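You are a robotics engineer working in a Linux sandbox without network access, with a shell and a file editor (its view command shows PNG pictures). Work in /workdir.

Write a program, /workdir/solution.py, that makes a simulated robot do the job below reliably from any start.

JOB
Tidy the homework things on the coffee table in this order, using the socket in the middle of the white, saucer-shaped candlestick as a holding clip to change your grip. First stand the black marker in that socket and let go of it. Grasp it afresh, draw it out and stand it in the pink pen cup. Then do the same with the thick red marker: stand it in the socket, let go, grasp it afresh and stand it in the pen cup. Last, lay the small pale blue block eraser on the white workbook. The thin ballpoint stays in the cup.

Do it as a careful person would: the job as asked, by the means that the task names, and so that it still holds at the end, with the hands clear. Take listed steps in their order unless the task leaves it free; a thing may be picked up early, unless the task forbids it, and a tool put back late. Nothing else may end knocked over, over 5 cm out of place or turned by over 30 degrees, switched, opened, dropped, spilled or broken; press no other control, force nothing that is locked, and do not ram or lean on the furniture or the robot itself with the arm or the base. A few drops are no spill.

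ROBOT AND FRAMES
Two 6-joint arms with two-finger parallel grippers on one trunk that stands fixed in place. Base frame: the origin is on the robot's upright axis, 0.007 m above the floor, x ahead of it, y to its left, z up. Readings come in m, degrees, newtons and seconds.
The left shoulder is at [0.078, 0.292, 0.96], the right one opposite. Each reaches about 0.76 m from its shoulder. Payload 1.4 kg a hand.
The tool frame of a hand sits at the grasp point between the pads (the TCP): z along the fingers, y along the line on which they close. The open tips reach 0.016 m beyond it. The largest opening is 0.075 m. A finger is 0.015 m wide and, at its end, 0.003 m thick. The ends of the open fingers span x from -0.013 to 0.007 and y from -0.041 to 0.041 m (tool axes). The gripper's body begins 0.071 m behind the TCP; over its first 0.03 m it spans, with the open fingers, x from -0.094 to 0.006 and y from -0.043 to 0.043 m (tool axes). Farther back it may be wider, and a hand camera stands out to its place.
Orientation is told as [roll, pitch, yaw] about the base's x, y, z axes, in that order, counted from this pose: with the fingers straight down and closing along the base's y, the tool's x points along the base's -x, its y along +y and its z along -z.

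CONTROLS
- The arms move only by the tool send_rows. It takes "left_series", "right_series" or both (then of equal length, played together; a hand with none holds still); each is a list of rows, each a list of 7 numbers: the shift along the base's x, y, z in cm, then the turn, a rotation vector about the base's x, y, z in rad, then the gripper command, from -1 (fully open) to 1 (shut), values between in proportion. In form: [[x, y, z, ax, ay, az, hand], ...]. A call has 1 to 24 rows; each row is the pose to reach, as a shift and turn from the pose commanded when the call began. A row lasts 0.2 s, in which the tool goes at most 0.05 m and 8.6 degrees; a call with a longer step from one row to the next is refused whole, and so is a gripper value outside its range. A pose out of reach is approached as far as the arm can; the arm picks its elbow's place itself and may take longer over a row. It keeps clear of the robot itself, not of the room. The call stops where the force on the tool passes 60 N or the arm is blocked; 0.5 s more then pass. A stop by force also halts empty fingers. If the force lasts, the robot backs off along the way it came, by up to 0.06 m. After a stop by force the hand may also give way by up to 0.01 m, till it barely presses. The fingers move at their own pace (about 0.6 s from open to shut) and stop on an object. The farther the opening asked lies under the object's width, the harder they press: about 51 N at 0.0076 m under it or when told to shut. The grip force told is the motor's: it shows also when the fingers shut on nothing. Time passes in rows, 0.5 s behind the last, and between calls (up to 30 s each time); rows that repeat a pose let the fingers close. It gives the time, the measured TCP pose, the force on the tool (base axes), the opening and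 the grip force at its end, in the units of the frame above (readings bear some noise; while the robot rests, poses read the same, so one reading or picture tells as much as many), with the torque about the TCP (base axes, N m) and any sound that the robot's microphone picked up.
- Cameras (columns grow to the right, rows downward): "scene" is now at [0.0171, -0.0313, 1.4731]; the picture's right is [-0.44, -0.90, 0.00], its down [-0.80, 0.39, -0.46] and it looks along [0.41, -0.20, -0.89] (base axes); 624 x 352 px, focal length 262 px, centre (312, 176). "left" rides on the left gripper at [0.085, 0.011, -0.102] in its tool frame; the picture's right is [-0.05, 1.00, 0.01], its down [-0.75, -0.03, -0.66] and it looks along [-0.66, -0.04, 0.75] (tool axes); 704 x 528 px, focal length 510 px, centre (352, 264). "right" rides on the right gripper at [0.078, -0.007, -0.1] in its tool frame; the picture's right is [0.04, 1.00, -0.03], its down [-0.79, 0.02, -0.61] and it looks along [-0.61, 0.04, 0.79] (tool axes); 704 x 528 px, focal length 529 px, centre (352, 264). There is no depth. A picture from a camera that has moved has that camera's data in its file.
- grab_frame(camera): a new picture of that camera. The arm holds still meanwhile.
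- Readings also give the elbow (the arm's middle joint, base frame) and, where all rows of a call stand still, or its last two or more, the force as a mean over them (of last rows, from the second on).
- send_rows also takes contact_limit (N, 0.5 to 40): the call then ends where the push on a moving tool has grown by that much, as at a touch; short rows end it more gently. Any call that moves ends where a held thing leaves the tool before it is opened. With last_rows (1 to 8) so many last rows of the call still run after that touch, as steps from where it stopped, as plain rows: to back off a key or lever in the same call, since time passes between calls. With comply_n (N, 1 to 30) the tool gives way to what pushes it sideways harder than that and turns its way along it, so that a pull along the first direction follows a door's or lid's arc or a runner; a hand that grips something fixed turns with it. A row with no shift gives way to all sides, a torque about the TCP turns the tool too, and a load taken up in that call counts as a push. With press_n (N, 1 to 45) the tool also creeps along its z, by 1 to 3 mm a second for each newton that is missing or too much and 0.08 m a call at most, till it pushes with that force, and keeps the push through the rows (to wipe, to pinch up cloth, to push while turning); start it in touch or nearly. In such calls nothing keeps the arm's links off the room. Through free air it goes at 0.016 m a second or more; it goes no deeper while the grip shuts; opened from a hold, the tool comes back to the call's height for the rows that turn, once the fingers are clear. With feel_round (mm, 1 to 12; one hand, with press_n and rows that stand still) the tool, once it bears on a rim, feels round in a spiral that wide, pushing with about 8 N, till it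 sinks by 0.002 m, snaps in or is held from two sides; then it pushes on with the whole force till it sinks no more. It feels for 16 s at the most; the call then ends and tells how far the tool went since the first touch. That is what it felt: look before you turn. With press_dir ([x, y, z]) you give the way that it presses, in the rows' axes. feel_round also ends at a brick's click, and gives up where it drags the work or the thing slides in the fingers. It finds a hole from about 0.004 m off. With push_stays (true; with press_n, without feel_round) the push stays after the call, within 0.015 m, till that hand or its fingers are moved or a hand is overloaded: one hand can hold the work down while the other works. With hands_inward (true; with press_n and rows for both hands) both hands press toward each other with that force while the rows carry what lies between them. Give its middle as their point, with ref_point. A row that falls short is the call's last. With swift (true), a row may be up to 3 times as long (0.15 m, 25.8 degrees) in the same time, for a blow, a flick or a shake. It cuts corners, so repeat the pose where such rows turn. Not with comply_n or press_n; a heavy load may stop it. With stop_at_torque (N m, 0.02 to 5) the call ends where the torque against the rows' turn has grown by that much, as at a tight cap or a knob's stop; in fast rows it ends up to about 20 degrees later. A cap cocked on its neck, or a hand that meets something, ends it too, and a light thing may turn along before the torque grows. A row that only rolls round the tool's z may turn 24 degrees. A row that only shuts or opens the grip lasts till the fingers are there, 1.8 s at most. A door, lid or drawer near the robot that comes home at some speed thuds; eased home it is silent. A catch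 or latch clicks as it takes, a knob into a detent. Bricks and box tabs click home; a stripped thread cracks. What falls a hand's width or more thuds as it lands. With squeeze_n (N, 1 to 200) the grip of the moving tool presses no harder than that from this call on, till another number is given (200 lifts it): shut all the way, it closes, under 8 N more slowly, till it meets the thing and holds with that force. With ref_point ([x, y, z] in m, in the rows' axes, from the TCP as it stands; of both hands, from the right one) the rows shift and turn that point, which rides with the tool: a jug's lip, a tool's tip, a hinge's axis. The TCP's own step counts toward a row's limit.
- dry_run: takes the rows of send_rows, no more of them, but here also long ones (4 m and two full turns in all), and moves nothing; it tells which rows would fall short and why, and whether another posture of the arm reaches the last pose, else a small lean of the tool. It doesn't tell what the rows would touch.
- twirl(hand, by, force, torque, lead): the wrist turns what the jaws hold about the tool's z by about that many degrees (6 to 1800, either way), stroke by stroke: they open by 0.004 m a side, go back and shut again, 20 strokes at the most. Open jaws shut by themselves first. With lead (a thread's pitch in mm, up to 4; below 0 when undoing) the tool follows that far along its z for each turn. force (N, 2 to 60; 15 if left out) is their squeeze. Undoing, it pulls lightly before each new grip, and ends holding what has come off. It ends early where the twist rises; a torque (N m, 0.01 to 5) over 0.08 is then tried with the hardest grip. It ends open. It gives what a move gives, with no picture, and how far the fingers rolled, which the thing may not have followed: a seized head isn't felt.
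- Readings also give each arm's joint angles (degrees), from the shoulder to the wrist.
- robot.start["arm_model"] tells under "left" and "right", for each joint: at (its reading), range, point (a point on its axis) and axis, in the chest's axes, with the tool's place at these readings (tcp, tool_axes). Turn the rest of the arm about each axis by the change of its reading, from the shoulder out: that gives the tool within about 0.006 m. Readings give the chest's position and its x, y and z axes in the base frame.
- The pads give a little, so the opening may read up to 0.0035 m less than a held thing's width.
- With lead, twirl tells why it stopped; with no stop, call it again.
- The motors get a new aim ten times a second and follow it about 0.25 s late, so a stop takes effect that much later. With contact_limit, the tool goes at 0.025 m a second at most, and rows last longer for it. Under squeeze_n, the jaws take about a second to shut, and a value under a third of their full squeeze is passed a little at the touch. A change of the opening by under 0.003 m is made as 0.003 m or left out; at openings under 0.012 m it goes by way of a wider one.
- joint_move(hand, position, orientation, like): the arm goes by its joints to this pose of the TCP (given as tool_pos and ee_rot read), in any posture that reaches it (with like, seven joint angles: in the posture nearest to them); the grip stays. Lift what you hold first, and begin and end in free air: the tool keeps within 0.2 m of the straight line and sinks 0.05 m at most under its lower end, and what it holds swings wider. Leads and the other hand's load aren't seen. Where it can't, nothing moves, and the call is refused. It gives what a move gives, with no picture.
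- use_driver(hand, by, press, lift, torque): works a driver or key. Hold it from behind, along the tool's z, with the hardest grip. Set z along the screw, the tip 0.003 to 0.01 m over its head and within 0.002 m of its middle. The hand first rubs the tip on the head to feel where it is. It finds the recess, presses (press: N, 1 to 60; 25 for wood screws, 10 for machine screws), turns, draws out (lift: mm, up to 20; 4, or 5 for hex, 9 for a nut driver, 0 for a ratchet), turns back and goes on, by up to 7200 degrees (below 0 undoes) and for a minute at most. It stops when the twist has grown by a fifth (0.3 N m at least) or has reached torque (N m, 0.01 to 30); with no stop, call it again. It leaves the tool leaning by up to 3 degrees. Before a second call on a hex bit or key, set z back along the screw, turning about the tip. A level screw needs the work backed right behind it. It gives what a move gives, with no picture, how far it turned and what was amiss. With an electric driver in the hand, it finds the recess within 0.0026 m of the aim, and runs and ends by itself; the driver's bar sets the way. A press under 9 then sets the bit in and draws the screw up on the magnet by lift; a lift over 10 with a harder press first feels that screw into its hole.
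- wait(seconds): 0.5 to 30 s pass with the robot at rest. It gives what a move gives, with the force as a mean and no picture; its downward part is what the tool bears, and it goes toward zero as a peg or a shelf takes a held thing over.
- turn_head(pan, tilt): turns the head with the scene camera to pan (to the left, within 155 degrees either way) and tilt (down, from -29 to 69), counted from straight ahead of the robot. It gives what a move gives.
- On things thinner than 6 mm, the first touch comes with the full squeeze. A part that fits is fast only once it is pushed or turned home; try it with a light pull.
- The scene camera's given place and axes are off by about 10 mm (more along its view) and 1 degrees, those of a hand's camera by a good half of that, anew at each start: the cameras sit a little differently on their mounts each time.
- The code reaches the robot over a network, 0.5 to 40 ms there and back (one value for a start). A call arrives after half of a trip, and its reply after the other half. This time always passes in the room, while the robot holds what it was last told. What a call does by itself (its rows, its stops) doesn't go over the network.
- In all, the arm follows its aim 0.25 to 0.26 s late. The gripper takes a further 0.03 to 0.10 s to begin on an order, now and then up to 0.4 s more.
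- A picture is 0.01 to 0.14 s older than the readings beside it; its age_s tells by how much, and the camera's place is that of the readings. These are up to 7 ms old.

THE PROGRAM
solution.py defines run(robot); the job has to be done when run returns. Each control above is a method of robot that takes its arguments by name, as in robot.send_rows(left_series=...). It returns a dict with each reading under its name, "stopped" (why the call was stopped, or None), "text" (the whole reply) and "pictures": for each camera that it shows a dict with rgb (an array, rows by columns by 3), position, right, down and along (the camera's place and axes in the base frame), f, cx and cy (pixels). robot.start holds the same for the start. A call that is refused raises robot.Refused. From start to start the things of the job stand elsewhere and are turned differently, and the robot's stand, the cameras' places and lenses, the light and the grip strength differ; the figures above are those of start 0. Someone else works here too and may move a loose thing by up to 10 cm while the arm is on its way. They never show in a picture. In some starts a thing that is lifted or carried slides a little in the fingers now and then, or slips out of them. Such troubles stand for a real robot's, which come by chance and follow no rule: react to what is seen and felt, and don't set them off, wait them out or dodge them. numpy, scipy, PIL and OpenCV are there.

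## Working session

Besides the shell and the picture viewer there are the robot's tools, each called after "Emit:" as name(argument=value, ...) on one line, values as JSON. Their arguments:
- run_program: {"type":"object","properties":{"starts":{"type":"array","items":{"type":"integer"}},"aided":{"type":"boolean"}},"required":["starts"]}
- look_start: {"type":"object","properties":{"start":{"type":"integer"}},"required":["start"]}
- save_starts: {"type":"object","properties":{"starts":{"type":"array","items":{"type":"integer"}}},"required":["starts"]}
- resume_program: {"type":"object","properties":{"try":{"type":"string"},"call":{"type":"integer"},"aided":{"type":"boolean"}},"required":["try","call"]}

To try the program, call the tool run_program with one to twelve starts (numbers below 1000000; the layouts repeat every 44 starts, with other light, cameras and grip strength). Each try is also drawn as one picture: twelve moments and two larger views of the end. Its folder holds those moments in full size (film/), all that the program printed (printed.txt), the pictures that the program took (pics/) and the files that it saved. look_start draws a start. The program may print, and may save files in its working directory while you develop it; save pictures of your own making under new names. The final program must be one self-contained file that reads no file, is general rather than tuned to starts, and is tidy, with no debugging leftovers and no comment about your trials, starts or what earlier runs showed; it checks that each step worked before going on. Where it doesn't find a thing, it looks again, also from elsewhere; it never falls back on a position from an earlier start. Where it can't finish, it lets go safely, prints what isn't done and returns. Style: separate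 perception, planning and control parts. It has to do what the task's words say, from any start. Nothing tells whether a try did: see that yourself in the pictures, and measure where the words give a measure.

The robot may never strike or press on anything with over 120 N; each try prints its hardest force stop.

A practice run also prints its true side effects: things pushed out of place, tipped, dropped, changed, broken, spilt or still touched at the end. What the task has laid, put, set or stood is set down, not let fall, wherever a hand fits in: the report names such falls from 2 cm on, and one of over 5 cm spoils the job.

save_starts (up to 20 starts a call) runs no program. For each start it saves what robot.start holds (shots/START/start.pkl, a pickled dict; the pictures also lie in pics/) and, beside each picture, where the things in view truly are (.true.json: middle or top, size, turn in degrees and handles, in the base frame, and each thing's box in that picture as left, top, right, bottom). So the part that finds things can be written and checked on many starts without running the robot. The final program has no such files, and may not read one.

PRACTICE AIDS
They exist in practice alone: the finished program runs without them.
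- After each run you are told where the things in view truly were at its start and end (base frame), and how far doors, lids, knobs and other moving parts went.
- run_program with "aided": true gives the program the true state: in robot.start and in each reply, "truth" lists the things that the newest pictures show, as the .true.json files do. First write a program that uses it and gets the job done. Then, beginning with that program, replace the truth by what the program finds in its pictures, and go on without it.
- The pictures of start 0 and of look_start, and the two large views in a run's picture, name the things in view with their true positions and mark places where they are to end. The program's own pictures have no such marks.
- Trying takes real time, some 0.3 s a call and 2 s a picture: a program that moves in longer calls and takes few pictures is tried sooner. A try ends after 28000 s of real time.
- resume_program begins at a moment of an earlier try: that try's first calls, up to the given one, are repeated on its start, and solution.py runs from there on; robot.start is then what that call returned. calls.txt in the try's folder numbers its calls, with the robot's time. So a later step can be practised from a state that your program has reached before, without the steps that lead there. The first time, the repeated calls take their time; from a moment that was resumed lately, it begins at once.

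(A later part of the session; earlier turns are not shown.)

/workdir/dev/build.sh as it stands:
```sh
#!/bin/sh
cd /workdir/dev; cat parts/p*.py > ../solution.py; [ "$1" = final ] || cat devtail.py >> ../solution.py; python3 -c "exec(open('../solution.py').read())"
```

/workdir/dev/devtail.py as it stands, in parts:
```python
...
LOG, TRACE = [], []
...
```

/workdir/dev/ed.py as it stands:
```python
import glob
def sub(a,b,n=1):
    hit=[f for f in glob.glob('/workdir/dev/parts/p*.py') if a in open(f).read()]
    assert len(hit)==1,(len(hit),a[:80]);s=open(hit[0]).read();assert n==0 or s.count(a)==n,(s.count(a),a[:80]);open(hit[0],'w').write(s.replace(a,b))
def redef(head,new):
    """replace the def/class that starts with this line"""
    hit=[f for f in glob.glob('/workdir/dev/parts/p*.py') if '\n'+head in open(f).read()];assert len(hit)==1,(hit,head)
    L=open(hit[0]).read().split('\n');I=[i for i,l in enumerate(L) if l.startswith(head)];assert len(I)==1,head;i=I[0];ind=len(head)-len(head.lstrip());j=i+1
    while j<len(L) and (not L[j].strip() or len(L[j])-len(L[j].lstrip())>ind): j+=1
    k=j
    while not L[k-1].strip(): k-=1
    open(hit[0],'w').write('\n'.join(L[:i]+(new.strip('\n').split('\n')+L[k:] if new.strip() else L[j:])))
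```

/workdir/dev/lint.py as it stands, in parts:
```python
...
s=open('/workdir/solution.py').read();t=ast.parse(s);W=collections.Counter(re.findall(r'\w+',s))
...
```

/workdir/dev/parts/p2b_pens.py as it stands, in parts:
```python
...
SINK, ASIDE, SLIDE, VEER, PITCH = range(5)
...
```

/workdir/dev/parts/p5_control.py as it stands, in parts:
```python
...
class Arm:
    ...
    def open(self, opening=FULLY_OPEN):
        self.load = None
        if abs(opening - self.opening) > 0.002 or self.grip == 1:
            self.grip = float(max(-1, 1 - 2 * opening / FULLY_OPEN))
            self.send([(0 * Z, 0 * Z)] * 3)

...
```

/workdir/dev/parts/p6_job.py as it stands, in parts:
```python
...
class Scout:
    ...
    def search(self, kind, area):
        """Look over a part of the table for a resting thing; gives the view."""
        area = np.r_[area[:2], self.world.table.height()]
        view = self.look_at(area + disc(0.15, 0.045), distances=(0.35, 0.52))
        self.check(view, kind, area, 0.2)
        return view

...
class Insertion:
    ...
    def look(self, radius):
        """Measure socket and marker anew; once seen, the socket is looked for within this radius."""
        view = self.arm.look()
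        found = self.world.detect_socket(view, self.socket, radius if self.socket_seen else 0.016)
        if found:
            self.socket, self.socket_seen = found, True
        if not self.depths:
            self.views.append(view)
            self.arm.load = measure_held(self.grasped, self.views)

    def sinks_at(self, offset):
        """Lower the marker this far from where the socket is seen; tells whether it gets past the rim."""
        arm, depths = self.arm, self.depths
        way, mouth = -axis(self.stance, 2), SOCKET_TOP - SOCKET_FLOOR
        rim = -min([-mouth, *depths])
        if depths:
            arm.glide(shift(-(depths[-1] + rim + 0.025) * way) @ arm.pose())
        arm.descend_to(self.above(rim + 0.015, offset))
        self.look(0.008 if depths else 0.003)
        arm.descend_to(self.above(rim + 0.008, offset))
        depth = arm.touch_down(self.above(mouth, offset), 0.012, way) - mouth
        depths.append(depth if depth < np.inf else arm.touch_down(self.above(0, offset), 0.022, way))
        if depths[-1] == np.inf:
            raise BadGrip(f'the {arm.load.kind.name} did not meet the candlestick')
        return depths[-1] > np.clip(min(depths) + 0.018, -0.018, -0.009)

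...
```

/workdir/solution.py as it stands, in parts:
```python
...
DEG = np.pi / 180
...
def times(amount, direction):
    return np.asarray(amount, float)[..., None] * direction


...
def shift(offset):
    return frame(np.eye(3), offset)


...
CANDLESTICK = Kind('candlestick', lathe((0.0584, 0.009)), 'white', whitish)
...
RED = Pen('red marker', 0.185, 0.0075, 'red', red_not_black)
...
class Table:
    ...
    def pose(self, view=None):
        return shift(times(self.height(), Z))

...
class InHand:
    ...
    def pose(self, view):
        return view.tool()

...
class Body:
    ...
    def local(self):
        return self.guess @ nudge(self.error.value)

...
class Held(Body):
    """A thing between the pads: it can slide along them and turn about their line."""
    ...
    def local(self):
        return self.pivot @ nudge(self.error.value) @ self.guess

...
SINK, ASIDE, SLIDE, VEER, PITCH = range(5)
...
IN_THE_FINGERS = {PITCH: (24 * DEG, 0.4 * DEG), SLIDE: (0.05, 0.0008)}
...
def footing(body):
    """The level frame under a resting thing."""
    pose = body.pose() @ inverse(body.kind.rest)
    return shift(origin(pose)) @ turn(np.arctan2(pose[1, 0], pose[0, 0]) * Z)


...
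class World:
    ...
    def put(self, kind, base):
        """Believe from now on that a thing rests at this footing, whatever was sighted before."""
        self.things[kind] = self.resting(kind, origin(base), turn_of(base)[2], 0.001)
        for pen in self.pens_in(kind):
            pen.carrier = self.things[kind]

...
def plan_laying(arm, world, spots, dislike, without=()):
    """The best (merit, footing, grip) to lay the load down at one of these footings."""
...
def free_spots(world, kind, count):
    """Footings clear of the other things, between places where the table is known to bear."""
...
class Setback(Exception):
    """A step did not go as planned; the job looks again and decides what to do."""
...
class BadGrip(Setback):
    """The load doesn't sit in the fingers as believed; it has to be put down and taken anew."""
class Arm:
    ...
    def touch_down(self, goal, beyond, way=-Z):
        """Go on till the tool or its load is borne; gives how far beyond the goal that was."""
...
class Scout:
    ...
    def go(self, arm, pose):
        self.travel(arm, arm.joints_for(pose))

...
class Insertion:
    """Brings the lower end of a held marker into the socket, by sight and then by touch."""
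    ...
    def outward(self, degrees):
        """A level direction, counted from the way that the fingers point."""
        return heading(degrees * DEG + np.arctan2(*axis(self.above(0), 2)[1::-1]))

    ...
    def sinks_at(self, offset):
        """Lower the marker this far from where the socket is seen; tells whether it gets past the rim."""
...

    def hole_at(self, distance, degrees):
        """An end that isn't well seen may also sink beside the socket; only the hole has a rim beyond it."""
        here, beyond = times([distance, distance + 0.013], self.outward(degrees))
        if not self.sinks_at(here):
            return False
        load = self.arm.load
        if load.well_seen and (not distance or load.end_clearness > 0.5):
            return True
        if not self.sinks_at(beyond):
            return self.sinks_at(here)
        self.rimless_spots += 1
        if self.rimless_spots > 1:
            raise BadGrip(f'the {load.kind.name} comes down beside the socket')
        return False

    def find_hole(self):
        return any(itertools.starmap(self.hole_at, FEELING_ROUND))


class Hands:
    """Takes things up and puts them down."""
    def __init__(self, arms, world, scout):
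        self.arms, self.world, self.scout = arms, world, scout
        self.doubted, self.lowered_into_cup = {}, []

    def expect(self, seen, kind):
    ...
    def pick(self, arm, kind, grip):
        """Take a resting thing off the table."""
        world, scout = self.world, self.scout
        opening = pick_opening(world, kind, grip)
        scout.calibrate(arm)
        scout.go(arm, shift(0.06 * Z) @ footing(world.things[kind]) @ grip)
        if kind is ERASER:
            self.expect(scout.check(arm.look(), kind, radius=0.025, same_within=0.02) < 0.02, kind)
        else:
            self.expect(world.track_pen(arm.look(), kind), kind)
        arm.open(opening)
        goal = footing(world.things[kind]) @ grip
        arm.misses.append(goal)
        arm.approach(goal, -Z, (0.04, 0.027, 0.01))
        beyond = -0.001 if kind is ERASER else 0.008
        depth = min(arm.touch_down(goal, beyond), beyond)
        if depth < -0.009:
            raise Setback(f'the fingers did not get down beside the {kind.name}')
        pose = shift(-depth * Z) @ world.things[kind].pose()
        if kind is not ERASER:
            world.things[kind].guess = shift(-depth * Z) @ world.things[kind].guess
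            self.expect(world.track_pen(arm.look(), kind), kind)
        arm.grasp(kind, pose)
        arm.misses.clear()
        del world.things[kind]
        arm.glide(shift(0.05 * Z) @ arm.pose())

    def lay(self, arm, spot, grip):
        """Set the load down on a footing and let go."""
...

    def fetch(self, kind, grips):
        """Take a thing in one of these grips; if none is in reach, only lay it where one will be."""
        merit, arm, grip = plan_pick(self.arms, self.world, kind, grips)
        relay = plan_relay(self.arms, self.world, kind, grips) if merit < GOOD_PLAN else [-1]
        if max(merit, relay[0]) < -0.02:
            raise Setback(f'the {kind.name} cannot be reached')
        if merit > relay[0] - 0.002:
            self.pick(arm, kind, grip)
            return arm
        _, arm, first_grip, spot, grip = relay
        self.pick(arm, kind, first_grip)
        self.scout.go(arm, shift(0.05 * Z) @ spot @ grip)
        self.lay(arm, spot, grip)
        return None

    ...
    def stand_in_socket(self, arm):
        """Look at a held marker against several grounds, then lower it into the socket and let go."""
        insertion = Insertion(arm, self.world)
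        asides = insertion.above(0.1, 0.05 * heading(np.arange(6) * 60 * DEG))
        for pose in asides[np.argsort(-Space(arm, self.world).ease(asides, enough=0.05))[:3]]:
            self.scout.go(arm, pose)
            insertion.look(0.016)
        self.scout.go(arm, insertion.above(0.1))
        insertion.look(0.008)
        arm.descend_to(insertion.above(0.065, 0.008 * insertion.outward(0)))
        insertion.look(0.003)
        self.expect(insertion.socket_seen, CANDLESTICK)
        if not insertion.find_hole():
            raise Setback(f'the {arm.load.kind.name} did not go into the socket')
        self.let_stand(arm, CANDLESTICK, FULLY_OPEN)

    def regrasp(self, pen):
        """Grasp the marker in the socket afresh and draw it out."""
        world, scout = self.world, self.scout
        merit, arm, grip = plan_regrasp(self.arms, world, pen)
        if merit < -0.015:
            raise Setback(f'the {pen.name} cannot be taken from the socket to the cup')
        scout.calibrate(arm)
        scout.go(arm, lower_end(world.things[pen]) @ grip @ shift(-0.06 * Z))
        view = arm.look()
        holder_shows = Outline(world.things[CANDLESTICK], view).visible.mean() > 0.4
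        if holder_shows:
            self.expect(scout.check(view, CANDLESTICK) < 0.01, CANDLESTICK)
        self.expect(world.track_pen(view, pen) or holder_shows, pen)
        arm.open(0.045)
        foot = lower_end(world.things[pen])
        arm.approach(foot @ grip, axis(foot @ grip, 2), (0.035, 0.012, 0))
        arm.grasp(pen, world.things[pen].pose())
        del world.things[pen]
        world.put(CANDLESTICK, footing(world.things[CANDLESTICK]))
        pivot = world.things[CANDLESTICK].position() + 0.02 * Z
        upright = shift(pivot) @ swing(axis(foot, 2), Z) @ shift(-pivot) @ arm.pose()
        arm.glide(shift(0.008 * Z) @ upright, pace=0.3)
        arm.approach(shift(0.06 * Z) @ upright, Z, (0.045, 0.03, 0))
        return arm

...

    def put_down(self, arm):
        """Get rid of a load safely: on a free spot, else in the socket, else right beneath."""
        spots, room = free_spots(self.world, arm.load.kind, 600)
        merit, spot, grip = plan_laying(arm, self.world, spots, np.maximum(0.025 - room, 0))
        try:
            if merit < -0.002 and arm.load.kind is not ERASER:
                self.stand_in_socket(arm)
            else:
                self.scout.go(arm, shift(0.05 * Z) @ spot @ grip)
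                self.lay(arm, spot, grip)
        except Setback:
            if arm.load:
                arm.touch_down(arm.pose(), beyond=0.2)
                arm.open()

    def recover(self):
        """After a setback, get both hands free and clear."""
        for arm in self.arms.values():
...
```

```bash
cd /workdir/dev; grep -n "SOCKET\|CANDLESTICK =\|BLACK =\|RED =\|BALLPOINT =" parts/p2_fit.py parts/p1_geometry.py | head -20; for r in ../runs/049_*; do echo $r; grep -n "INJECT\|measure_held\|touch_down\|!!" $r/trace.txt | awk '{$1="";print}' | cut -c1-110 | grep -v "^ *$" | sed 's/measure_held/mh/; s/touch_down/td/; s/ marker//g' | tr '\n' ';' | cut -c1-2600; echo; done
```

```text
parts/p2_fit.py:83:CANDLESTICK = Kind('candlestick', lathe((0.0584, 0.009)), 'white', whitish)
parts/p2_fit.py:84:SOCKET = Kind('socket', place(shift(0.033 * Z) @ turn(-0.19 * Y), lathe((0.011, 0))), 'dark', any_colour)
parts/p2_fit.py:88:BLACK = Pen('black marker', 0.215, 0.0075, 'bluish', partly_black)
parts/p2_fit.py:89:RED = Pen('red marker', 0.185, 0.0075, 'red', red_not_black)
parts/p2_fit.py:90:BALLPOINT = Pen('ballpoint', 0.175, 0.004, 'dark', lambda r, g, b: any_colour(r, g, b).any(-1))
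parts/p2_fit.py:92:SOCKET_FLOOR, SOCKET_TOP = 0.005, 0.035
../runs/049_start4702
 55 td(left 0.0080) -> 0.0004; 68 mh(black:0.00) -> black:0.53; 70 mh(black:0.00) -> black:0.51; 72 mh(black:0.00) -> black:0.53; 74 mh(black:0.00) -> black:0.47; 77 mh(black:0.00) -> black:0.47; 80 mh(black:0.00) -> black:0.44; 82 td(left 0.0120 [-0. 0.05 -1. ]) -> inf; 91 td(left 0.0220 [-0. 0.05 -1. ]) -> -0.0001; mh(black:0.00) -> black:0.23; mh(black:0.00) -> black:0.24; mh(black:0.00) -> black:0.23; mh(black:0.00) -> black:0.24; mh(black:0.00) -> black:0.24; mh(black:0.00) -> black:0.24; td(left 0.0120 [-0. -0. -1.]) -> inf; td(left 0.0220 [-0. -0. -1.]) -> -0.0001; mh(black:0.00) -> black:0.32; mh(black:0.00) -> black:0.34; mh(black:0.00) -> black:0.27; mh(black:0.00) -> black:0.26; mh(black:0.00) -> black:0.26; mh(black:0.00) -> black:0.26; td(left 0.0120 [-0. -0. -1.]) -> inf; td(left 0.0220 [-0. -0. -1.]) -> -0.0026; mh(black:0.00) -> black:0.28; mh(black:0.00) -> black:0.24; mh(black:0.00) -> black:0.26; mh(black:0.00) -> black:0.24; mh(black:0.00) -> black:0.24; mh(black:0.00) -> black:0.24; td(left 0.0120 [-0. -0. -1.]) -> inf; td(left 0.0220 [-0. -0. -1.]) -> -0.0011; mh(black:0.00) -> black:0.25; mh(black:0.00) -> black:0.30; mh(black:0.00) -> black:0.32; mh(black:0.00) -> black:0.33; mh(black:0.00) -> black:0.34; mh(black:0.00) -> black:0.33; td(left 0.0120 [-0. -0. -1.]) -> inf; td(left 0.0220 [-0. -0. -1.]) -> 0.0023; mh(black:0.00) -> black:0.29; mh(black:0.00) -> black:0.26; mh(black:0.00) -> black:0.25; mh(black:0.00) -> black:0.24; mh(black:0.00) -> black:0.24; mh(black:0.00) -> black:0.24; td(left 0.0120 [-0. -0. -1.]) -> inf; td(left 0.0220 [-0. -0. -1.]) -> 0.0037;

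../runs/049_start4792
 67 td(left 0.0080) -> -0.0142; 83 td(left 0.0080) -> -0.0019; 95 mh(black:0.00) -> black:0.50; 97 mh(black:0.00) -> black:0.50; 99 mh(black:0.00) -> black:0.52; mh(black:0.00) -> black:0.51; mh(black:0.00) -> black:0.52; mh(black:0.00) -> black:0.53; td(left 0.0120 [-0. -0. -1.]) -> inf; td(left 0.0220 [-0. -0. -1.]) -> -0.0008; mh(black:0.00) -> black:0.42; mh(black:0.00) -> black:0.29; mh(black:0.00) -> black:0.40; mh(black:0.00) -> black:0.39; mh(black:0.00) -> black:0.31; mh(black:0.00) -> black:0.31; td(left 0.0120 [-0. -0. -1.]) -> inf; td(left 0.0220 [-0. -0. -1.]) -> 0.0026; mh(black:0.00) -> black:0.41; mh(black:0.00) -> black:0.39; mh(black:0.00) -> black:0.39; mh(black:0.00) -> black:0.40; mh(black:0.00) -> black:0.39; mh(black:0.00) -> black:0.38; td(left 0.0120 [-0. -0. -1.]) -> inf; td(left 0.0220 [-0. -0. -1.]) -> -0.0010; mh(black:0.00) -> black:0.27; mh(black:0.00) -> black:0.26; mh(black:0.00) -> black:0.25; mh(black:0.00) -> black:0.26; mh(black:0.00) -> black:0.27; mh(black:0.00) -> black:0.28; td(left 0.0120 [-0. -0. -1.]) -> inf; td(left 0.0220 [-0. -0. -1.]) -> 0.0026; mh(black:0.00) -> black:0.26; mh(black:0.00) -> black:0.25; mh(black:0.00) -> black:0.26; mh(black:0.00) -> black:0.26; mh(black:0.00) -> black:0.26; mh(black:0.00) -> black:0.25; td(left 0.0120 [-0. -0. -1.]) -> inf; td(left 0.0220 [-0. -0. -1.]) -> 0.0038;

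../runs/049_start4838
 54 td(right 0.0080) -> -0.0007; 66 td(right) -> 0.0004; 89 td(right 0.0080) -> -0.0024; mh(black:0.00) -> black:0.55; mh(black:0.00) -> black:0.51; mh(black:0.00) -> black:0.47; mh(black:0.00) -> black:0.49; mh(black:0.00) -> black:0.48; mh(black:0.00) -> black:0.48; td(right 0.0120 [-0. -0. -1.]) -> inf; td(right 0.0220 [-0. -0. -1.]) -> 0.0028; mh(black:0.00) -> black:0.31; mh(black:0.00) -> black:0.29; mh(black:0.00) -> black:0.30; mh(black:0.00) -> black:0.29; mh(black:0.00) -> black:0.28; mh(black:0.00) -> black:0.28; td(left 0.0120 [-0. -0. -1.]) -> inf; td(left 0.0220 [-0. -0. -1.]) -> 0.0008; mh(black:0.00) -> black:0.44; mh(black:0.00) -> black:0.40; mh(black:0.00) -> black:0.36; mh(black:0.00) -> black:0.43; mh(black:0.00) -> black:0.46; mh(black:0.00) -> black:0.43; td(left 0.0120 [-0. -0. -1.]) -> inf; td(left 0.0220 [-0. -0. -1.]) -> 0.0013; mh(black:0.00) -> black:0.51; mh(black:0.00) -> black:0.53; mh(black:0.00) -> black:0.54; mh(black:0.00) -> black:0.53; mh(black:0.00) -> black:0.56; mh(black:0.00) -> black:0.55; td(left 0.0120 [-0. -0. -1.]) -> inf; td(left 0.0220 [-0. -0. -1.]) -> 0.0003; mh(black:0.00) -> black:0.29; mh(black:0.00) -> black:0.29; mh(black:0.00) -> black:0.27; mh(black:0.00) -> black:0.26; mh(black:0.00) -> black:0.26; mh(black:0.00) -> black:0.27; td(left 0.0120 [-0. -0. -1.]) -> inf; td(left 0.0220 [-0. -0. -1.]) -> 0.0036;

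../runs/049_start4883
 56 td(left 0.0080) -> -0.0032; 69 mh(black:0.00) -> black:0.48; 71 mh(black:0.00) -> black:0.50; 73 mh(black:0.00) -> black:0.49; 75 mh(black:0.00) -> black:0.49; 78 mh(black:0.00) -> black:0.49; 81 mh(black:0.00) -> black:0.51; 82 td(left 0.0120 [-0. -0. -1.]) -> inf; 90 td(left 0.0220 [-0. -0. -1.]) -> -0.0010; mh(black:0.00) -> black:0.31; mh(black:0.00) -> black:0.26; mh(black:0.00) -> black:0.28; mh(black:0.00) -> black:0.27; mh(black:0.00) -> black:0.27; mh(black:0.00) -> black:0.26; td(left 0.0120 [-0. -0. -1.]) -> inf; td(left 0.0220 [-0. -0. -1.]) -> -0.0005; mh(black:0.00) -> black:0.24; mh(black:0.00) -> black:0.24; mh(black:0.00) -> black:0.24; mh(black:0.00) -> black:0.24; mh(black:0.00) -> black:0.24; mh(black:0.00) -> black:0.24; td(left 0.0120 [-0. -0. -1.]) -> inf; td(left 0.0220 [-0. -0. -1.]) -> 0.0003; mh(black:0.00) -> black:0.33; mh(black:0.00) -> black:0.30; mh(black:0.00) -> black:0.31; mh(black:0.00) -> black:0.31; mh(black:0.00) -> black:0.29; mh(black:0.00) -> black:0.30; td(left 0.0120 [-0. -0. -1.]) -> inf; td(left 0.0220 [-0. -0. -1.]) -> 0.0013; mh(black:0.00) -> black:0.25; mh(black:0.00) -> black:0.25; mh(black:0.00) -> black:0.25; mh(black:0.00) -> black:0.25; mh(black:0.00) -> black:0.25; mh(black:0.00) -> black:0.25; td(left 0.0120 [-0. -0. -1.]) -> inf; td(left 0.0220 [-0. -0. -1.]) -> -0.0003; mh(black:0.00) -> black:0.25; mh(black:0.00) -> black:0.25; mh(black:0.00) -> black:0.25; mh(black:0.00) -> black:0.25; mh(black:0.00) -> black:0.25; mh(black:0.00) -> black:0.25; td(left 0.0120 [-0. -0. -1.]) -> inf; td(left 0.0220 [-0. -0. -1.]) -> 0.0011;

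../runs/049_start5035
 56 td(left 0.0080) -> -0.0022; 69 mh(black:0.00) -> black:0.55; 71 mh(black:0.00) -> black:0.54; 73 mh(black:0.00) -> black:0.49; 75 mh(black:0.00) -> black:0.47; 78 mh(black:0.00) -> black:0.43; 81 mh(black:0.00) -> black:0.44; 82 td(left 0.0120 [ 0.05 -0.03 -1. ]) -> inf; 89 td(left 0.0220 [ 0.05 -0.03 -1. ]) -> 0.0003; mh(black:0.00) -> black:0.33; mh(black:0.00) -> black:0.31; mh(black:0.00) -> black:0.30; mh(black:0.00) -> black:0.28; mh(black:0.00) -> black:0.27; mh(black:0.00) -> black:0.29; td(left 0.0120 [-0. -0. -1.]) -> inf; td(left 0.0220 [-0. -0. -1.]) -> -0.0006; mh(black:0.00) -> black:0.25; mh(black:0.00) -> black:0.25; mh(black:0.00) -> black:0.25; mh(black:0.00) -> black:0.25; mh(black:0.00) -> black:0.24; mh(black:0.00) -> black:0.25; td(left 0.0120 [-0. -0. -1.]) -> inf; td(left 0.0220 [-0. -0. -1.]) -> 0.0017; mh(black:0.00) -> black:0.30; mh(black:0.00) -> black:0.27; mh(black:0.00) -> black:0.27; mh(black:0.00) -> black:0.27; mh(black:0.00) -> black:0.27; mh(black:0.00) -> black:0.28; td(left 0.0120 [-0. -0. -1.]) -> inf; td(left 0.0220 [-0. -0. -1.]) -> 0.0005; mh(black:0.00) -> black:0.25; mh(black:0.00) -> black:0.25; mh(black:0.00) -> black:0.24; mh(black:0.00) -> black:0.24; mh(black:0.00) -> black:0.24; mh(black:0.00) -> black:0.24; td(left 0.0120 [-0. -0. -1.]) -> inf; td(left 0.0220 [-0. -0. -1.]) -> 0.0021; td(left) -> -0.0033; td(left 0.0080) -> -0.0015; mh(red:0.00) -> red:0.69; mh(red:0.00) -> red:0.64; mh(red:0.00) -> red:0.64; mh(red:0.00) -> red:0.62; mh(red:0.00) -> red:0.62; mh(red:0.00) -> red:0.63; td(left 0.0120 [ 0.05 -0.03 -1. ]) -> inf; td(left 0.0220 [ 0.05 -0.03 -1. ]) -> 0.0024; mh(red:0.00) -> red:0.37; mh(red:0.00) -> red:0.42; mh(red:0.00) -> red:0.40; mh(red:0.00) -> red:0.37; mh(red:0.00) -> red:0.36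; mh(red:0.00) -> red:0.31; td(left 0.0120 [-0. -0. -1.]) -> inf; td(left 0.0220 [-0. -0. -1.]) -> 0.0025; mh(red:0.00) -> red:0.26; mh(red:0.00) -> red:0.26; mh(red:0.00) -> red:0.26; mh(red:0.00) -> red:0.26; mh(red:0.00) -> red:0.26; mh(red:0.00) -> red:0.26; td(left 0.0120 [-0. -0. -1.]) -> inf; td(left 0.0220 [-0. -0. -1.]) -> 0.0011; mh(red:0.00) -> red:0.41; mh(red:0.00) -> red:0.36; mh(red:0.00) -> red:0.36; mh(red:0.00) -> red:0.37; mh(red:0.00) -> red:0.36; mh(red:0.00) -> red:0.38; td(left 0.0120 [-0. -0. -1.]) -> inf; td(left 0.0220 [-0. -0. -1.]) -> 0.0023; mh(red:0.00) -> red:0.32; mh(red:0.00) -> red:0.31; mh(red:0.00) -> red:0.31; mh(red:0.00) -> red:0.31; mh(red:0.00) -> red:0.31; mh(red:0.00) -> red:0.31; td(left 0.0120 [-0. -0. -1.]) -> inf; td(left 0.0220 [-0. -0. -1.]) -> 0.0010; td(l

../runs/049_start5046
 37 td(left 0.0080) -> -0.0051; 49 mh(black:0.00) -> black:0.53; 51 mh(black:0.00) -> black:0.54; 53 mh(black:0.00) -> black:0.51; 55 mh(black:0.00) -> black:0.49; 58 mh(black:0.00) -> black:0.51; 61 mh(black:0.00) -> black:0.51; 63 td(left 0.0120 [-0. -0. -1.]) -> inf; 71 td(left 0.0220 [-0. -0. -1.]) -> 0.0013; mh(black:0.00) -> black:0.30; mh(black:0.00) -> black:0.34; mh(black:0.00) -> black:0.32; mh(black:0.00) -> black:0.29; mh(black:0.00) -> black:0.30; mh(black:0.00) -> black:0.29; td(left 0.0120 [-0. -0. -1.]) -> inf; td(left 0.0220 [-0. -0. -1.]) -> -0.0004; mh(black:0.00) -> black:0.38; mh(black:0.00) -> black:0.39; mh(black:0.00) -> black:0.28; mh(black:0.00) -> black:0.27; mh(black:0.00) -> black:0.37; mh(black:0.00) -> black:0.27; td(left 0.0120 [-0. -0. -1.]) -> inf; td(left 0.0220 [-0. -0. -1.]) -> -0.0034; mh(black:0.00) -> black:0.33; mh(black:0.00) -> black:0.31; mh(black:0.00) -> black:0.28; mh(black:0.00) -> black:0.27; mh(black:0.00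) -> black:0.27; mh(black:0.00) -> black:0.27; td(left 0.0120 [-0. -0. -1.]) -> inf; td(left 0.0220 [-0. -0. -1.]) -> 0.0058; td(left) -> -0.0086; td(left 0.0080) -> -0.0032; mh(red:0.00) -> red:0.66; mh(red:0.00) -> red:0.63; mh(red:0.00) -> red:0.62; mh(red:0.00) -> red:0.62; mh(red:0.00) -> red:0.61; mh(red:0.00) -> red:0.61; td(left 0.0120 [-0. 0.05 -1. ]) -> inf; td(left 0.0220 [-0. 0.05 -1. ]) -> 0.0016; mh(red:0.00) -> red:0.25; mh(red:0.00) -> red:0.25; mh(red:0.00) -> red:0.25; mh(red:0.00) -> red:0.25; mh(red:0.00) -> red:0.25; mh(red:0.00) -> red:0.25; td(left 0.0120 [-0. -0. -1.]) -> 0.0111; td(left 0.0120 [-0. -0. -1.]) -> 0.0113; td(left 0.0120 [-0. -0. -1.]) -> 0.0110; td(left 0.0120 [-0. -0. -1.]) -> 0.0115; td(left 0.0120 [-0. -0. -1.]) -> inf; td(left 0.0220 [-0. -0. -1.]) -> 0.0060; td(left 0.0120 [-0. -0. -1.]) -> inf; td(left 0.0220 [-0. -0. -1.]) -> 0.0060; td(left 0.0120 [-0. -0. -1.]) -> 0.0110; td(left 0.0120 [-0. -0. -1.]) -> 0.0111; td(left 0.0120 [-0. -0. -1.]) -> 0.0113; td(left 0.0120 [-0. -0. -1.]) -> 0.0115; td(left 0.0120 [-0. -0. -1.]) -> inf; td(left 0.0220 [-0. -0. -1.]) -> 0.0066; td(left 0.0120 [-0. -0. -1.]) -> 0.0112; td(left 0.0120 [-0. -0. -1.]) -> inf; td(left 0.0220 [-0. -0. -1.]) -> 0.0068; mh(red:0.00) -> red:0.49; mh(red:0.00) -> red:0.48; mh(red:0.00) -> red:0.44; mh(red:0.00) -> red:0.44; mh(red:0.00) -> red:0.48; mh(red:0.00) -> red:0.46; td(left 0.0120 [-0. -0. -1.]) -> 0.0063; td(left 0.0120 [-0. -0. -1.]) -> inf; td(left 0.0220 [-0. -0. -1.]) -> 0.0007; mh(red:0.00) -> red:0.40; mh(red:0.00) -> red:0.37; mh(red:0.00) -> red:0.37; mh(red:0.00) -> red:0.3
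```

```bash
cd /workdir/dev; cat > t_sc.py <<'E'
import glob,re,numpy as np,collections
S=collections.defaultdict(list)
for f in sorted(glob.glob('../runs/0*/trace.txt')):
    n=int(f.split('/')[2][:3])
    if n>=49 or n<20: continue
    L=open(f).read().split('\n');run=[]
    for l in L:
        m=re.search(r'measure_held.*-> (\w+) marker:([\d.]+)',l)
        if m: run.append((m[1],float(m[2])))
        elif 'touch_down' in l:
            if len(run)>=5: S[run[-1][0]].append((run[-2][1],f.split('/')[2]))
            run=[]
for k,v in S.items():
    v.sort();print(k,len(v),np.quantile([a for a,_ in v],[.02,.05,.1,.25,.5]).round(2),[(a,b[1:3]+'_'+b[9:]) for a,b in v[:8]])
E
python3 t_sc.py; for r in ../runs/050_*; do echo $r; grep "INJECT\|measure_held\|touch_down\|!!" $r/trace.txt | awk '{$1="";print}' | sed 's/measure_held([a-z]* marker:0.00) -> //; s/touch_down([a-z]* *\([0-9.]*\).*) ->/td/; s/ marker//g' | awk '/well/{l=$0;next}{if(l)print l;l="";print}' | cut -c1-90| tr '\n' ';' | cut -c1-1300; echo; done
```

```text
black 23 [0.34 0.34 0.36 0.38 0.45] [(0.34, '25_2014'), (0.34, '37_4430'), (0.36, '25_1783'), (0.38, '25_1599'), (0.38, '25_1968'), (0.38, '37_4204'), (0.39, '25_1783'), (0.39, '39_4747')]
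red 19 [0.35 0.39 0.48 0.5  0.52] [(0.32, '37_4430'), (0.4, '25_2014'), (0.5, '37_4204'), (0.5, '39_4657'), (0.5, '46_4611'), (0.51, '25_1645'), (0.51, '46_4657'), (0.52, '25_1599')]
../runs/050_start4838
 td -0.0009; slant 69 believed 53; td -0.0002; td -0.0003; black:0.48 well 1 end 0.84 slant 62; td inf; td 0.0004; black:0.58 well 1 end 0.79 slant -0; td -0.0014; td -0.0002; slant 89 believed 105; td 0.0010; td -0.0038; red:0.59 well 1 end 0.86 slant 55; td inf; td 0.0010; red:0.61 well 1 end 0.68 slant 9; td -0.0060; td inf; td -0.0016;

../runs/050_start4883
 advance_marker(black) !! the black is not seen where it was; td -0.0044; td -0.0014; slant 74 believed 61; td -0.0001; advance_marker(black) !! the black is not seen where it was; td -0.0018; black:0.57 well 1 end 0.80 slant 61; td inf; td 0.0005; black:0.68 well 1 end 0.61 slant 11; td -0.0003; td -0.0012; slant 68 believed 50; red:0.22 well 0 end 0.15 slant 50; td inf; td 0.0001; td 0.0046; td inf; td 0.0000; td 0.0013; td -0.0001; advance_marker(red) !! the red is not seen where it was; td -0.0000; red:0.53 well 0 end 0.81 slant 61; td inf; td -0.0006; td 0.0033; td inf; td -0.0008; red:0.59 well 1 end 0.74 slant 10; td -0.0004; td inf; td 0.0011; td inf; td -0.0024;

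../runs/050_start5026
 persist() !! the black cannot be reached; td -0.0039; slant 55 believed 43; black:0.20 well 0 end 0.13 slant 43; td inf; td -0.0015; td 0.0049; td inf; td -0.0013; advance_marker(black) !! the black cannot be reached; advance_marker(black) !! the black cannot be reached; advance_marker(black) !! the black cannot be reached; advance_marker(black) !! the black cannot be reached; advance_marker(black) !! the black cannot be reached; advance_marker(black) !! the black cannot be reached; advance_marker(black) !! the black cannot be reached;

../runs/050_start5035
 td 0.0002; slant 74 believed 62; black:0.20 well 0 end 0.11 slant 62; td inf; td -0.0009; td 0.0038; td inf; td -0.0011; td -0.0008; td -0.0010; td -0.0029; black:0.37 well 0 end 0.00 slant 63; td 0.0056; td inf; td 0.0018; td 0.0059; td 0.0064; td inf; td 0.0018; td 0.0060; td inf; td 0.0020; black:0.69 well 1 end 0.67 slant 10; td -0.0029; td -0.0048; slant 62 believed 45; red:0.19 well 0 end 0.00 slant 43; td inf; td 0.0040; td 0.0095; td inf; td 0.0042; td -0.0023; red:0.40 well 1 end 0.66 slant 61; td inf; td 0.0009; red:0.65 well 1 end 0.74 slant 10; td -0.0017; td inf; td -0.0031;

../runs/050_start5042
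 persist() !! the black cannot be reached; advance_marker(black) !! the black comes down beside the socket; td -0.0035; slant 61 believed 41; deliver(left candlestick) !! the black comes down beside the socket; black:0.24 well 0 end 0.00 slant 41; td inf; td 0.0022; td inf; td 0.0005; td inf; td 0.0016; td inf; td 0.0010; measure_held(black:0.24) -> black:0.22 well 0 end 0.00 slant 41; td inf; td 0.0011; td inf; td 0.0012; td inf; td 0.0001; td inf; td 0.0010; td -0.0013; advance_marker(black) !! the black cannot be reached; advance_marker(black) !! the black cannot be reached; advance_marker(black) !! the black cannot be reached; advance_marker(black) !! the black cannot be reached; advance_marker(black) !! the black cannot be reached; advance_marker(black) !! the black cannot be reached;
```

```bash
cd /workdir/dev; cat > e30.py <<'E'
from ed import *
redef('    def hole_at(self', '''
    def hole_at(self, distance, degrees):
        """An end that isn't well seen may also sink beside the socket; only the hole has a rim on both sides."""
        here, beyond, before = times(distance + np.array([0, 0.013, -0.013]), self.outward(degrees))
        if not self.sinks_at(here):
            return False
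        load = self.arm.load
        if load.well_seen and (not distance or load.end_clearness > 0.5):
            return True
        untried = [beyond] if distance else [beyond, before]
        if not any(map(self.sinks_at, untried)):
            return self.sinks_at(here)
        self.rimless_spots += 1
        if self.rimless_spots > 1:
            raise BadGrip(f'the {load.kind.name} comes down beside the socket')
        return False
''')
sub('''        self.doubted, self.lowered_into_cup = {}, []
''','''        self.doubted, self.lowered_into_cup, self.taken_anew = {}, [], []
        self.picked_at = None  # the load's footing and grip, if it comes from the table
''')
sub('''        arm.misses.clear()
        del world.things[kind]
''','''        arm.misses.clear()
        self.picked_at = footing(world.things.pop(kind)), grip
''')
sub('''        del world.things[pen]
        world.put(CANDLESTICK''','''        del world.things[pen]
        self.picked_at = None
        world.put(CANDLESTICK''')
sub('''        self.pick(arm, kind, first_grip)
        self.scout.go(arm, shift(0.05 * Z) @ spot @ grip)
        self.lay(arm, spot, grip)
''','''        self.pick(arm, kind, first_grip)
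        self.lay_on_table(arm, spot, grip)
''')
sub('''    def fetch(self, kind, grips):''','''    def lay_on_table(self, arm, spot, grip):
        self.scout.go(arm, shift(0.05 * Z) @ spot @ grip)
        self.lay(arm, spot, grip)

    def fetch(self, kind, grips):''')
sub('''        insertion = Insertion(arm, self.world)
''','''        insertion, pen = Insertion(arm, self.world), arm.load.kind
''')
sub('''        if not insertion.find_hole():
            raise Setback(f'the {arm.load.kind.name} did not go into the socket')
''','''        if self.picked_at and arm.load.score < 0.3 and self.taken_anew.count(pen) < 2:
            self.taken_anew.append(pen)
            raise BadGrip(f'the {pen.name} is not seen in the fingers as it was grasped')
        if not insertion.find_hole():
            raise Setback(f'the {pen.name} did not go into the socket')
''')
redef('    def put_down(self', '''
    def put_down(self, arm):
        """Get rid of a load safely: on a free spot, else where it was taken from, else right beneath."""
        spots, room = free_spots(self.world, arm.load.kind, 600)
        merit, spot, grip = plan_laying(arm, self.world, spots, np.maximum(0.025 - room, 0))
        try:
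            if merit > -0.002:
                self.lay_on_table(arm, spot, grip)
            elif self.picked_at:
                self.lay_on_table(arm, *self.picked_at)
            else:
                self.stand_in_socket(arm)
        except Setback:
            if arm.load:
                arm.touch_down(arm.pose(), beyond=0.2)
                arm.open()
''')
E
python3 e30.py
cat > inj5.py <<'E'

# the first insertion of each marker begins with a belief that is 10-22 degrees off
_sis, _N, _R = Hands.stand_in_socket, {}, np.random.default_rng()
def _wrong(s, arm):
    kind = arm.load.kind
    if kind not in _N:
        _N[kind] = 1; H = arm.load.local(); b = Held(kind, H); d = _R.uniform(10, 22) * DEG * _R.choice([-1, 1])
        b.error.value[PITCH] = d; arm.load = Held(kind, b.local())
        TRACE.append('INJECT slant %.0f believed %.0f' % tuple(np.arctan2(P[0, 2], -P[2, 2]) / DEG for P in (H, b.local())))
        if kind is RED: s.taken_anew += [RED, RED]
    return _sis(s, arm)
Hands.stand_in_socket = _wrong
_mh = measure_held
def measure_held(load, views):
    b = _mh(load, views); TRACE[-1] += ' well %d end %.2f slant %.0f' % (b.well_seen, b.end_clearness, np.arctan2(b.local()[0, 2], -b.local()[2, 2]) / DEG); return b
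IN_THE_FINGERS[PITCH] = (6 * DEG, 0.4 * DEG)
E
./build.sh final; python3 lint.py; ./build.sh; cat inj5.py >> ../solution.py
```

```text
local reddish b
local any_colour g
local any_colour b
default never given linearise step
default never given cup_stances count
local pose view
default never given deliver attempts
2333 lines; >110: 14 max 117
```

Emit:
run_program(starts=[5026,5042,5035,4883,4838,5029], aided=true)

```text
start 5026: the program ran to its end; ended at 771 s after 513 calls; force stops 0; side effects: none; picture: runs/051_start5026/film.png
truly, at the start (base frame, m): marker middle [0.419, -0.103, 0.45], turned -97.0 degrees; white candlestick top [0.59, 0.109, 0.448], turned -7.0 degrees; marker middle [0.41, -0.079, 0.45], turned -97.0 degrees; eraser middle [0.398, 0.092, 0.455], turned 129.0 degrees; workbook middle [0.566, -0.342, 0.45], turned -177.0 degrees; ballpoint pen middle [0.587, -0.087, 0.529], turned 107.0 degrees; enamel candlestick middle [0.603, 0.108, 0.46], turned -7.0 degrees; pen cup middle [0.606, -0.08, 0.505], turned 108.0 degrees
truly, at the end (base frame, m): marker middle [0.598, -0.069, 0.554], turned 37.0 degrees; white candlestick top [0.585, 0.091, 0.448], turned -4.0 degrees; marker middle [0.607, -0.103, 0.536], turned 56.0 degrees; eraser middle [0.574, -0.345, 0.469], turned 74.0 degrees; workbook middle [0.566, -0.342, 0.45], turned -177.0 degrees
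Trying again: the black marker is not seen in the fingers as it was grasped.
Trying again: the red marker is not seen where it was.
Trying again: the red marker comes down beside the socket.

start 5042: the program ran to its end; ended at 724 s after 455 calls; force stops 0; side effects: none; picture: runs/051_start5042/film.png
truly, at the start (base frame, m): marker middle [0.378, -0.056, 0.421], turned -93.0 degrees; white candlestick top [0.53, 0.162, 0.419], turned -3.0 degrees; marker middle [0.373, -0.08, 0.421], turned -93.0 degrees; eraser middle [0.333, 0.033, 0.428], turned 154.0 degrees; workbook middle [0.595, -0.336, 0.421], turned -95.0 degrees; ballpoint pen middle [0.541, -0.015, 0.501], turned 76.0 degrees; pen cup middle [0.561, -0.018, 0.477], turned 77.0 degrees; enamel candlestick middle [0.543, 0.161, 0.431], turned -3.0 degrees; coffee table middle [0.531, 0.022, 0.204], turned -95.0 degrees
truly, at the end (base frame, m): marker middle [0.566, -0.005, 0.526], turned -21.0 degrees; white candlestick top [0.533, 0.16, 0.419], turned -3.0 degrees; marker middle [0.56, -0.031, 0.511], turned 83.0 degrees; eraser middle [0.597, -0.339, 0.442], turned 95.0 degrees; workbook middle [0.595, -0.336, 0.421], turned -95.0 degrees
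Trying again: the black marker is not seen in the fingers as it was grasped.
Trying again: the left hand met something on its way down.
Trying again: the left hand met something on its way down.
Trying again: the left wrist cannot turn that far.
Trying again: the left wrist cannot turn that far.

start 5035: the program ran to its end; ended at 997 s after 615 calls; force stops 0; side effects: none; picture: runs/051_start5035/film.png
truly, at the start (base frame, m): marker middle [0.284, 0.012, 0.451], turned -89.0 degrees; white candlestick top [0.434, 0.292, 0.449], turned 1.0 degrees; marker middle [0.278, 0.08, 0.451], turned -89.0 degrees; eraser middle [0.268, 0.136, 0.456], turned -25.0 degrees; workbook middle [0.406, -0.169, 0.451], turned -159.0 degrees; ballpoint pen middle [0.477, 0.133, 0.531], turned -90.0 degrees; enamel candlestick middle [0.446, 0.292, 0.461], turned 1.0 degrees; pen cup middle [0.457, 0.132, 0.507], turned -89.0 degrees; coffee table middle [0.445, 0.152, 0.223], turned -91.0 degrees; glass middle [0.607, 0.539, 0.509], turned -89.0 degrees
truly, at the end (base frame, m): marker middle [0.484, 0.126, 0.553], turned 149.0 degrees; white candlestick top [0.438, 0.291, 0.449], turned 2.0 degrees; marker middle [0.458, 0.144, 0.54], turned -34.0 degrees; eraser middle [0.395, -0.149, 0.47], turned 12.0 degrees; workbook middle [0.406, -0.169, 0.451], turned -158.0 degrees; glass middle [0.607, 0.539, 0.509], turned -89.0 degrees
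Trying again: the left wrist cannot turn that far.
Trying again: the candlestick is not seen where it was.
Trying again: the black marker comes down beside the socket.
Trying again: the left wrist cannot turn that far.
Trying again: the left arm was held up on its way.
Trying again: the left arm was held up on its way.
Trying again: the left arm has no clear way.

start 4883: the program ran to its end; ended at 862 s after 530 calls; force stops 0; side effects: none; picture: runs/051_start4883/film.png
truly, at the start (base frame, m): marker middle [0.302, -0.089, 0.447], turned -88.0 degrees; white candlestick top [0.447, 0.194, 0.445], turned 2.0 degrees; marker middle [0.294, -0.02, 0.447], turned -88.0 degrees; eraser middle [0.294, 0.159, 0.453], turned 58.0 degrees; workbook middle [0.539, -0.294, 0.447], turned -74.0 degrees; ballpoint pen middle [0.469, 0.029, 0.526], turned 24.0 degrees; enamel candlestick middle [0.46, 0.195, 0.457], turned 2.0 degrees; pen cup middle [0.478, 0.012, 0.502], turned 24.0 degrees; coffee table middle [0.46, 0.055, 0.218], turned -90.0 degrees; glass middle [0.616, 0.446, 0.505], turned -88.0 degrees
truly, at the end (base frame, m): marker middle [0.496, 0.036, 0.551], turned -102.0 degrees; white candlestick top [0.447, 0.194, 0.445], turned 2.0 degrees; pen cup top [0.478, 0.012, 0.444], turned 24.0 degrees; marker middle [0.469, 0.007, 0.536], turned 79.0 degrees; eraser middle [0.542, -0.294, 0.467], turned -24.0 degrees; workbook middle [0.539, -0.294, 0.447], turned -74.0 degrees
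Trying again: the black marker is not seen where it was.
Trying again: the black marker is not seen in the fingers as it was grasped.
Trying again: the left arm has no clear way.
Trying again: the left arm has no clear way.
Trying again: the left arm has no clear way.
Trying again: the left arm has no clear way.

start 4838: the program ran to its end; ended at 997 s after 614 calls; force stops 0; side effects: none; picture: runs/051_start4838/film.png
truly, at the start (base frame, m): marker middle [0.262, -0.211, 0.446], turned -94.0 degrees; white candlestick top [0.438, 0.055, 0.444], turned -4.0 degrees; marker middle [0.263, -0.142, 0.446], turned -94.0 degrees; eraser middle [0.367, -0.096, 0.451], turned -52.0 degrees; workbook middle [0.481, -0.451, 0.446], turned -35.0 degrees; ballpoint pen middle [0.463, -0.098, 0.525], turned -60.0 degrees; pen cup middle [0.447, -0.109, 0.501], turned -59.0 degrees; enamel candlestick middle [0.45, 0.054, 0.456], turned -4.0 degrees; coffee table middle [0.436, -0.085, 0.217], turned -96.0 degrees
truly, at the end (base frame, m): marker middle [0.453, -0.121, 0.55], turned -82.0 degrees; white candlestick top [0.438, 0.054, 0.444], turned -4.0 degrees; pen cup top [0.447, -0.109, 0.443], turned -59.0 degrees; marker middle [0.444, -0.097, 0.535], turned -3.0 degrees; eraser middle [0.48, -0.452, 0.465], turned -84.0 degrees; workbook middle [0.481, -0.451, 0.446], turned -35.0 degrees
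Trying again: the black marker is not seen where it was.
Trying again: the black marker is not seen where it was.
Trying again: the black marker is not seen in the fingers as it was grasped.
Trying again: the black marker is not seen where it was.
Trying again: the left wrist cannot turn that far.
Trying again: the left wrist cannot turn that far.
Trying again: the left wrist cannot turn that far.
Trying again: the left wrist cannot turn that far.

start 5029: the program ran to its end; ended at 1513 s after 1034 calls; force stops 0; side effects: none; picture: runs/051_start5029/film.png
truly, at the start (base frame, m): marker middle [0.562, 0.018, 0.449], turned 87.0 degrees; white candlestick top [0.381, -0.23, 0.447], turned -132.0 degrees; pen cup top [0.391, -0.08, 0.445], turned 128.0 degrees; marker middle [0.563, -0.052, 0.449], turned 87.0 degrees; eraser middle [0.574, -0.199, 0.454], turned 5.0 degrees; workbook middle [0.381, 0.268, 0.448], turned 6.0 degrees; ballpoint pen middle [0.376, -0.093, 0.528], turned 127.0 degrees; pen cup middle [0.391, -0.08, 0.504], turned 128.0 degrees; enamel candlestick middle [0.372, -0.24, 0.459], turned -132.0 degrees; coffee table middle [0.389, -0.112, 0.217], turned 85.0 degrees
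truly, at the end (base frame, m): marker middle [0.378, -0.077, 0.553], turned -114.0 degrees; white candlestick top [0.35, -0.208, 0.447], turned -142.0 degrees; marker middle [0.394, -0.093, 0.538], turned -127.0 degrees; eraser middle [0.383, 0.268, 0.466], turned 93.0 degrees; workbook middle [0.381, 0.268, 0.448], turned 6.0 degrees
truly, parts that move: soundbar volume up button slides from 0 (shut) to 2 (open) mm: -0 at the start, -0 to -0 on the way, -0 at the end; soundbar volume down button slides from 0 (shut) to 2 (open) mm: -0 at the start, -0 to -0 on the way, -0 at the end; soundbar power button slides from 0 (shut) to 2 (open) mm: -0 at the start, -0 to -0 on the way, -0 at the end
Trying again: the black marker comes down beside the socket.
Trying again: the red marker is not seen where it was.
Trying again: the red marker did not go into the socket.
Trying again: the red marker comes down beside the socket.
Trying again: the eraser is not to be found.
Trying again: the eraser is not seen where it was.
```

```bash
cd /workdir/dev; cat > tr2.sh <<'E'
for r in "$@"; do echo $r; grep "INJECT\|measure_held\|touch_down\|!!" ../runs/$r/trace.txt | sed 's/measure_held([a-z]* marker:[0-9.]*) -> //; s/touch_down([a-z]* *\([0-9.]*\).*) ->/td/; s/ marker//g; s/  */ /g' | awk '/well/{l=$0;next}{if(l)print l;l="";if($2=="td")$1="";print}' | cut -c1-90| tr '\n' ';' | sed 's/ td inf; td/ SINK/g' | cut -c1-2400; echo; done
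E
sh tr2.sh 051_start5029 051_start5035 051_start4883 051_start5042 051_start5026
```

```text
051_start5029
 td -0.0006; td -0.0003; 86 advance_marker(black) !! the black comes down beside the socket; td -0.0021;107 deliver(right candlestick) !! the black comes down beside the socket;INJECT slant 56 believed 74;122 black:0.33 well 0 end 0.80 slant 77; SINK 0.0033; SINK 0.0082; SINK 0.0029; SINK 0.0081; td -0.0018; td -0.0011;254 black:0.55 well 0 end 0.85 slant 61; SINK -0.0008; td 0.0029; td 0.0027; SINK -0.0010;342 black:0.62 well 1 end 0.69 slant 10; td -0.0003;371 advance_marker(red) !! the red is not seen where it was; td -0.0031; td -0.0023; td -0.0049;423 advance_marker(red) !! the red comes down beside the socket; td -0.0014;443 deliver(right candlestick) !! the red comes down beside the socket;INJECT slant 56 believed 44;458 red:0.27 well 0 end 0.31 slant 45; td 0.0054; td 0.0051; td 0.0042; td 0.0063; SINK -0.0154; SINK 0.0006; SINK 0.0012; td 0.0053; td 0.0062; td 0.0064; td 0.0076;629 red:0.26 well 0 end 0.14 slant 45; td 0.0073; td 0.0070; SINK -0.0011; SINK -0.0085; td 0.0085; SINK 0.0023; SINK -0.0006; td -0.0138; td -0.0031;788 red:0.71 well 1 end 0.86 slant 55; SINK 0.0012;830 red:0.62 well 1 end 0.55 slant 10; td 0.0005; SINK 0.0032;897 advance_eraser() !! the eraser is not to be found;938 advance_eraser() !! the eraser is not seen where it was; SINK -0.0003; SINK -0.0019;

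051_start5035
 46 advance_marker(black) !! the black comes down beside the socket; td -0.0009; 66 deliver(left candlestick) !! the black comes down beside the socket;INJECT slant 74 believed 86;110 black:0.40 well 0 end 0.75 slant 85; SINK 0.0054; SINK 0.0055; SINK 0.0058; SINK 0.0054; td -0.0022; td -0.0024; td -0.0013; td -0.0035;271 black:0.41 well 1 end 0.00 slant 63; td 0.0043; SINK -0.0000;327 black:0.68 well 1 end 0.61 slant 11; td -0.0020;356 advance_marker(red) !! the left arm has no clear way; td -0.0012;375 deliver(left candlestick) !! the left arm has no clear way;INJECT slant 74 believed 93;414 red:0.33 well 0 end 0.00 slant 96; td -0.0032; td -0.0014; td -0.0025; td -0.0009;494 red:0.41 well 1 end 0.61 slant 55; SINK -0.0000;540 red:0.59 well 1 end 0.48 slant 10; td -0.0003; SINK -0.0024;

051_start4883
 43 advance_marker(black) !! the black is not seen where it was; td -0.0028; td -0.0015; td -0.0009; 97 advance_marker(black) !! the black is not seen in the fingers as it was grasped; td -0.0015;119 deliver(left candlestick) !! the black is not seen in the fingers as it was grasped;INJECT slant 62 believed 45;130 black:0.18 well 0 end 0.11 slant 45; td -0.0120; td -0.0030;179 black:0.59 well 1 end 0.75 slant 61; SINK -0.0004;225 black:0.63 well 1 end 0.65 slant 10; td -0.0011;255 advance_marker(red) !! the left arm has no clear way; td -0.0009;273 deliver(left candlestick) !! the left arm has no clear way;INJECT slant 68 believed 89; td -0.0012; td -0.0020;335 red:0.54 well 0 end 0.83 slant 62; SINK 0.0010; td 0.0044; td 0.0048; SINK 0.0007;425 red:0.64 well 1 end 0.73 slant 10; td 0.0004; SINK 0.0020; SINK -0.0017;

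051_start5042
 43 advance_marker(black) !! the black is not seen in the fingers as it was grasped; td -0.0037; 65 deliver(left candlestick) !! the black is not seen in the fingers as it was grasped;INJECT slant 63 believed 49; 77 black:0.24 well 0 end 0.00 slant 48; td -0.0174; td -0.0014;120 black:0.39 well 1 end 0.49 slant 61; SINK -0.0002;163 black:0.53 well 1 end 0.00 slant -40; td -0.0011;194 advance_marker(red) !! the left wrist cannot turn that far; td -0.0028;217 deliver(left candlestick) !! the left wrist cannot turn that far;INJECT slant 62 believed 78;240 red:0.37 well 0 end 0.22 slant 77; td -0.0009; td 0.0012;298 red:0.58 well 0 end 0.80 slant 61; SINK 0.0020; td 0.0061; td 0.0060; SINK 0.0019;388 red:0.51 well 0 end 0.00 slant -55; td -0.0006; SINK -0.0012;

051_start5026
 42 advance_marker(black) !! the black is not seen in the fingers as it was grasped; td -0.0033; 64 deliver(left candlestick) !! the black is not seen in the fingers as it was grasped;INJECT slant 56 believed 40; 76 black:0.23 well 0 end 0.10 slant 40; td -0.0001; td -0.0036;128 black:0.59 well 1 end 0.85 slant 61; SINK -0.0011;172 black:0.47 well 0 end 0.00 slant -40; td -0.0002;202 advance_marker(red) !! the red is not seen where it was; td -0.0007;220 advance_marker(red) !! the red comes down beside the socket; td -0.0008;238 deliver(left candlestick) !! the red comes down beside the socket;INJECT slant 49 believed 34;253 red:0.25 well 0 end 0.51 slant 34; SINK -0.0043; td 0.0020; SINK -0.0036; SINK -0.0044; td 0.0013; SINK -0.0040; td -0.0002; td -0.0005;395 red:0.69 well 1 end 0.83 slant 55; SINK -0.0035;440 red:0.58 well 1 end 0.00 slant -55; td -0.0038; SINK -0.0014;
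```

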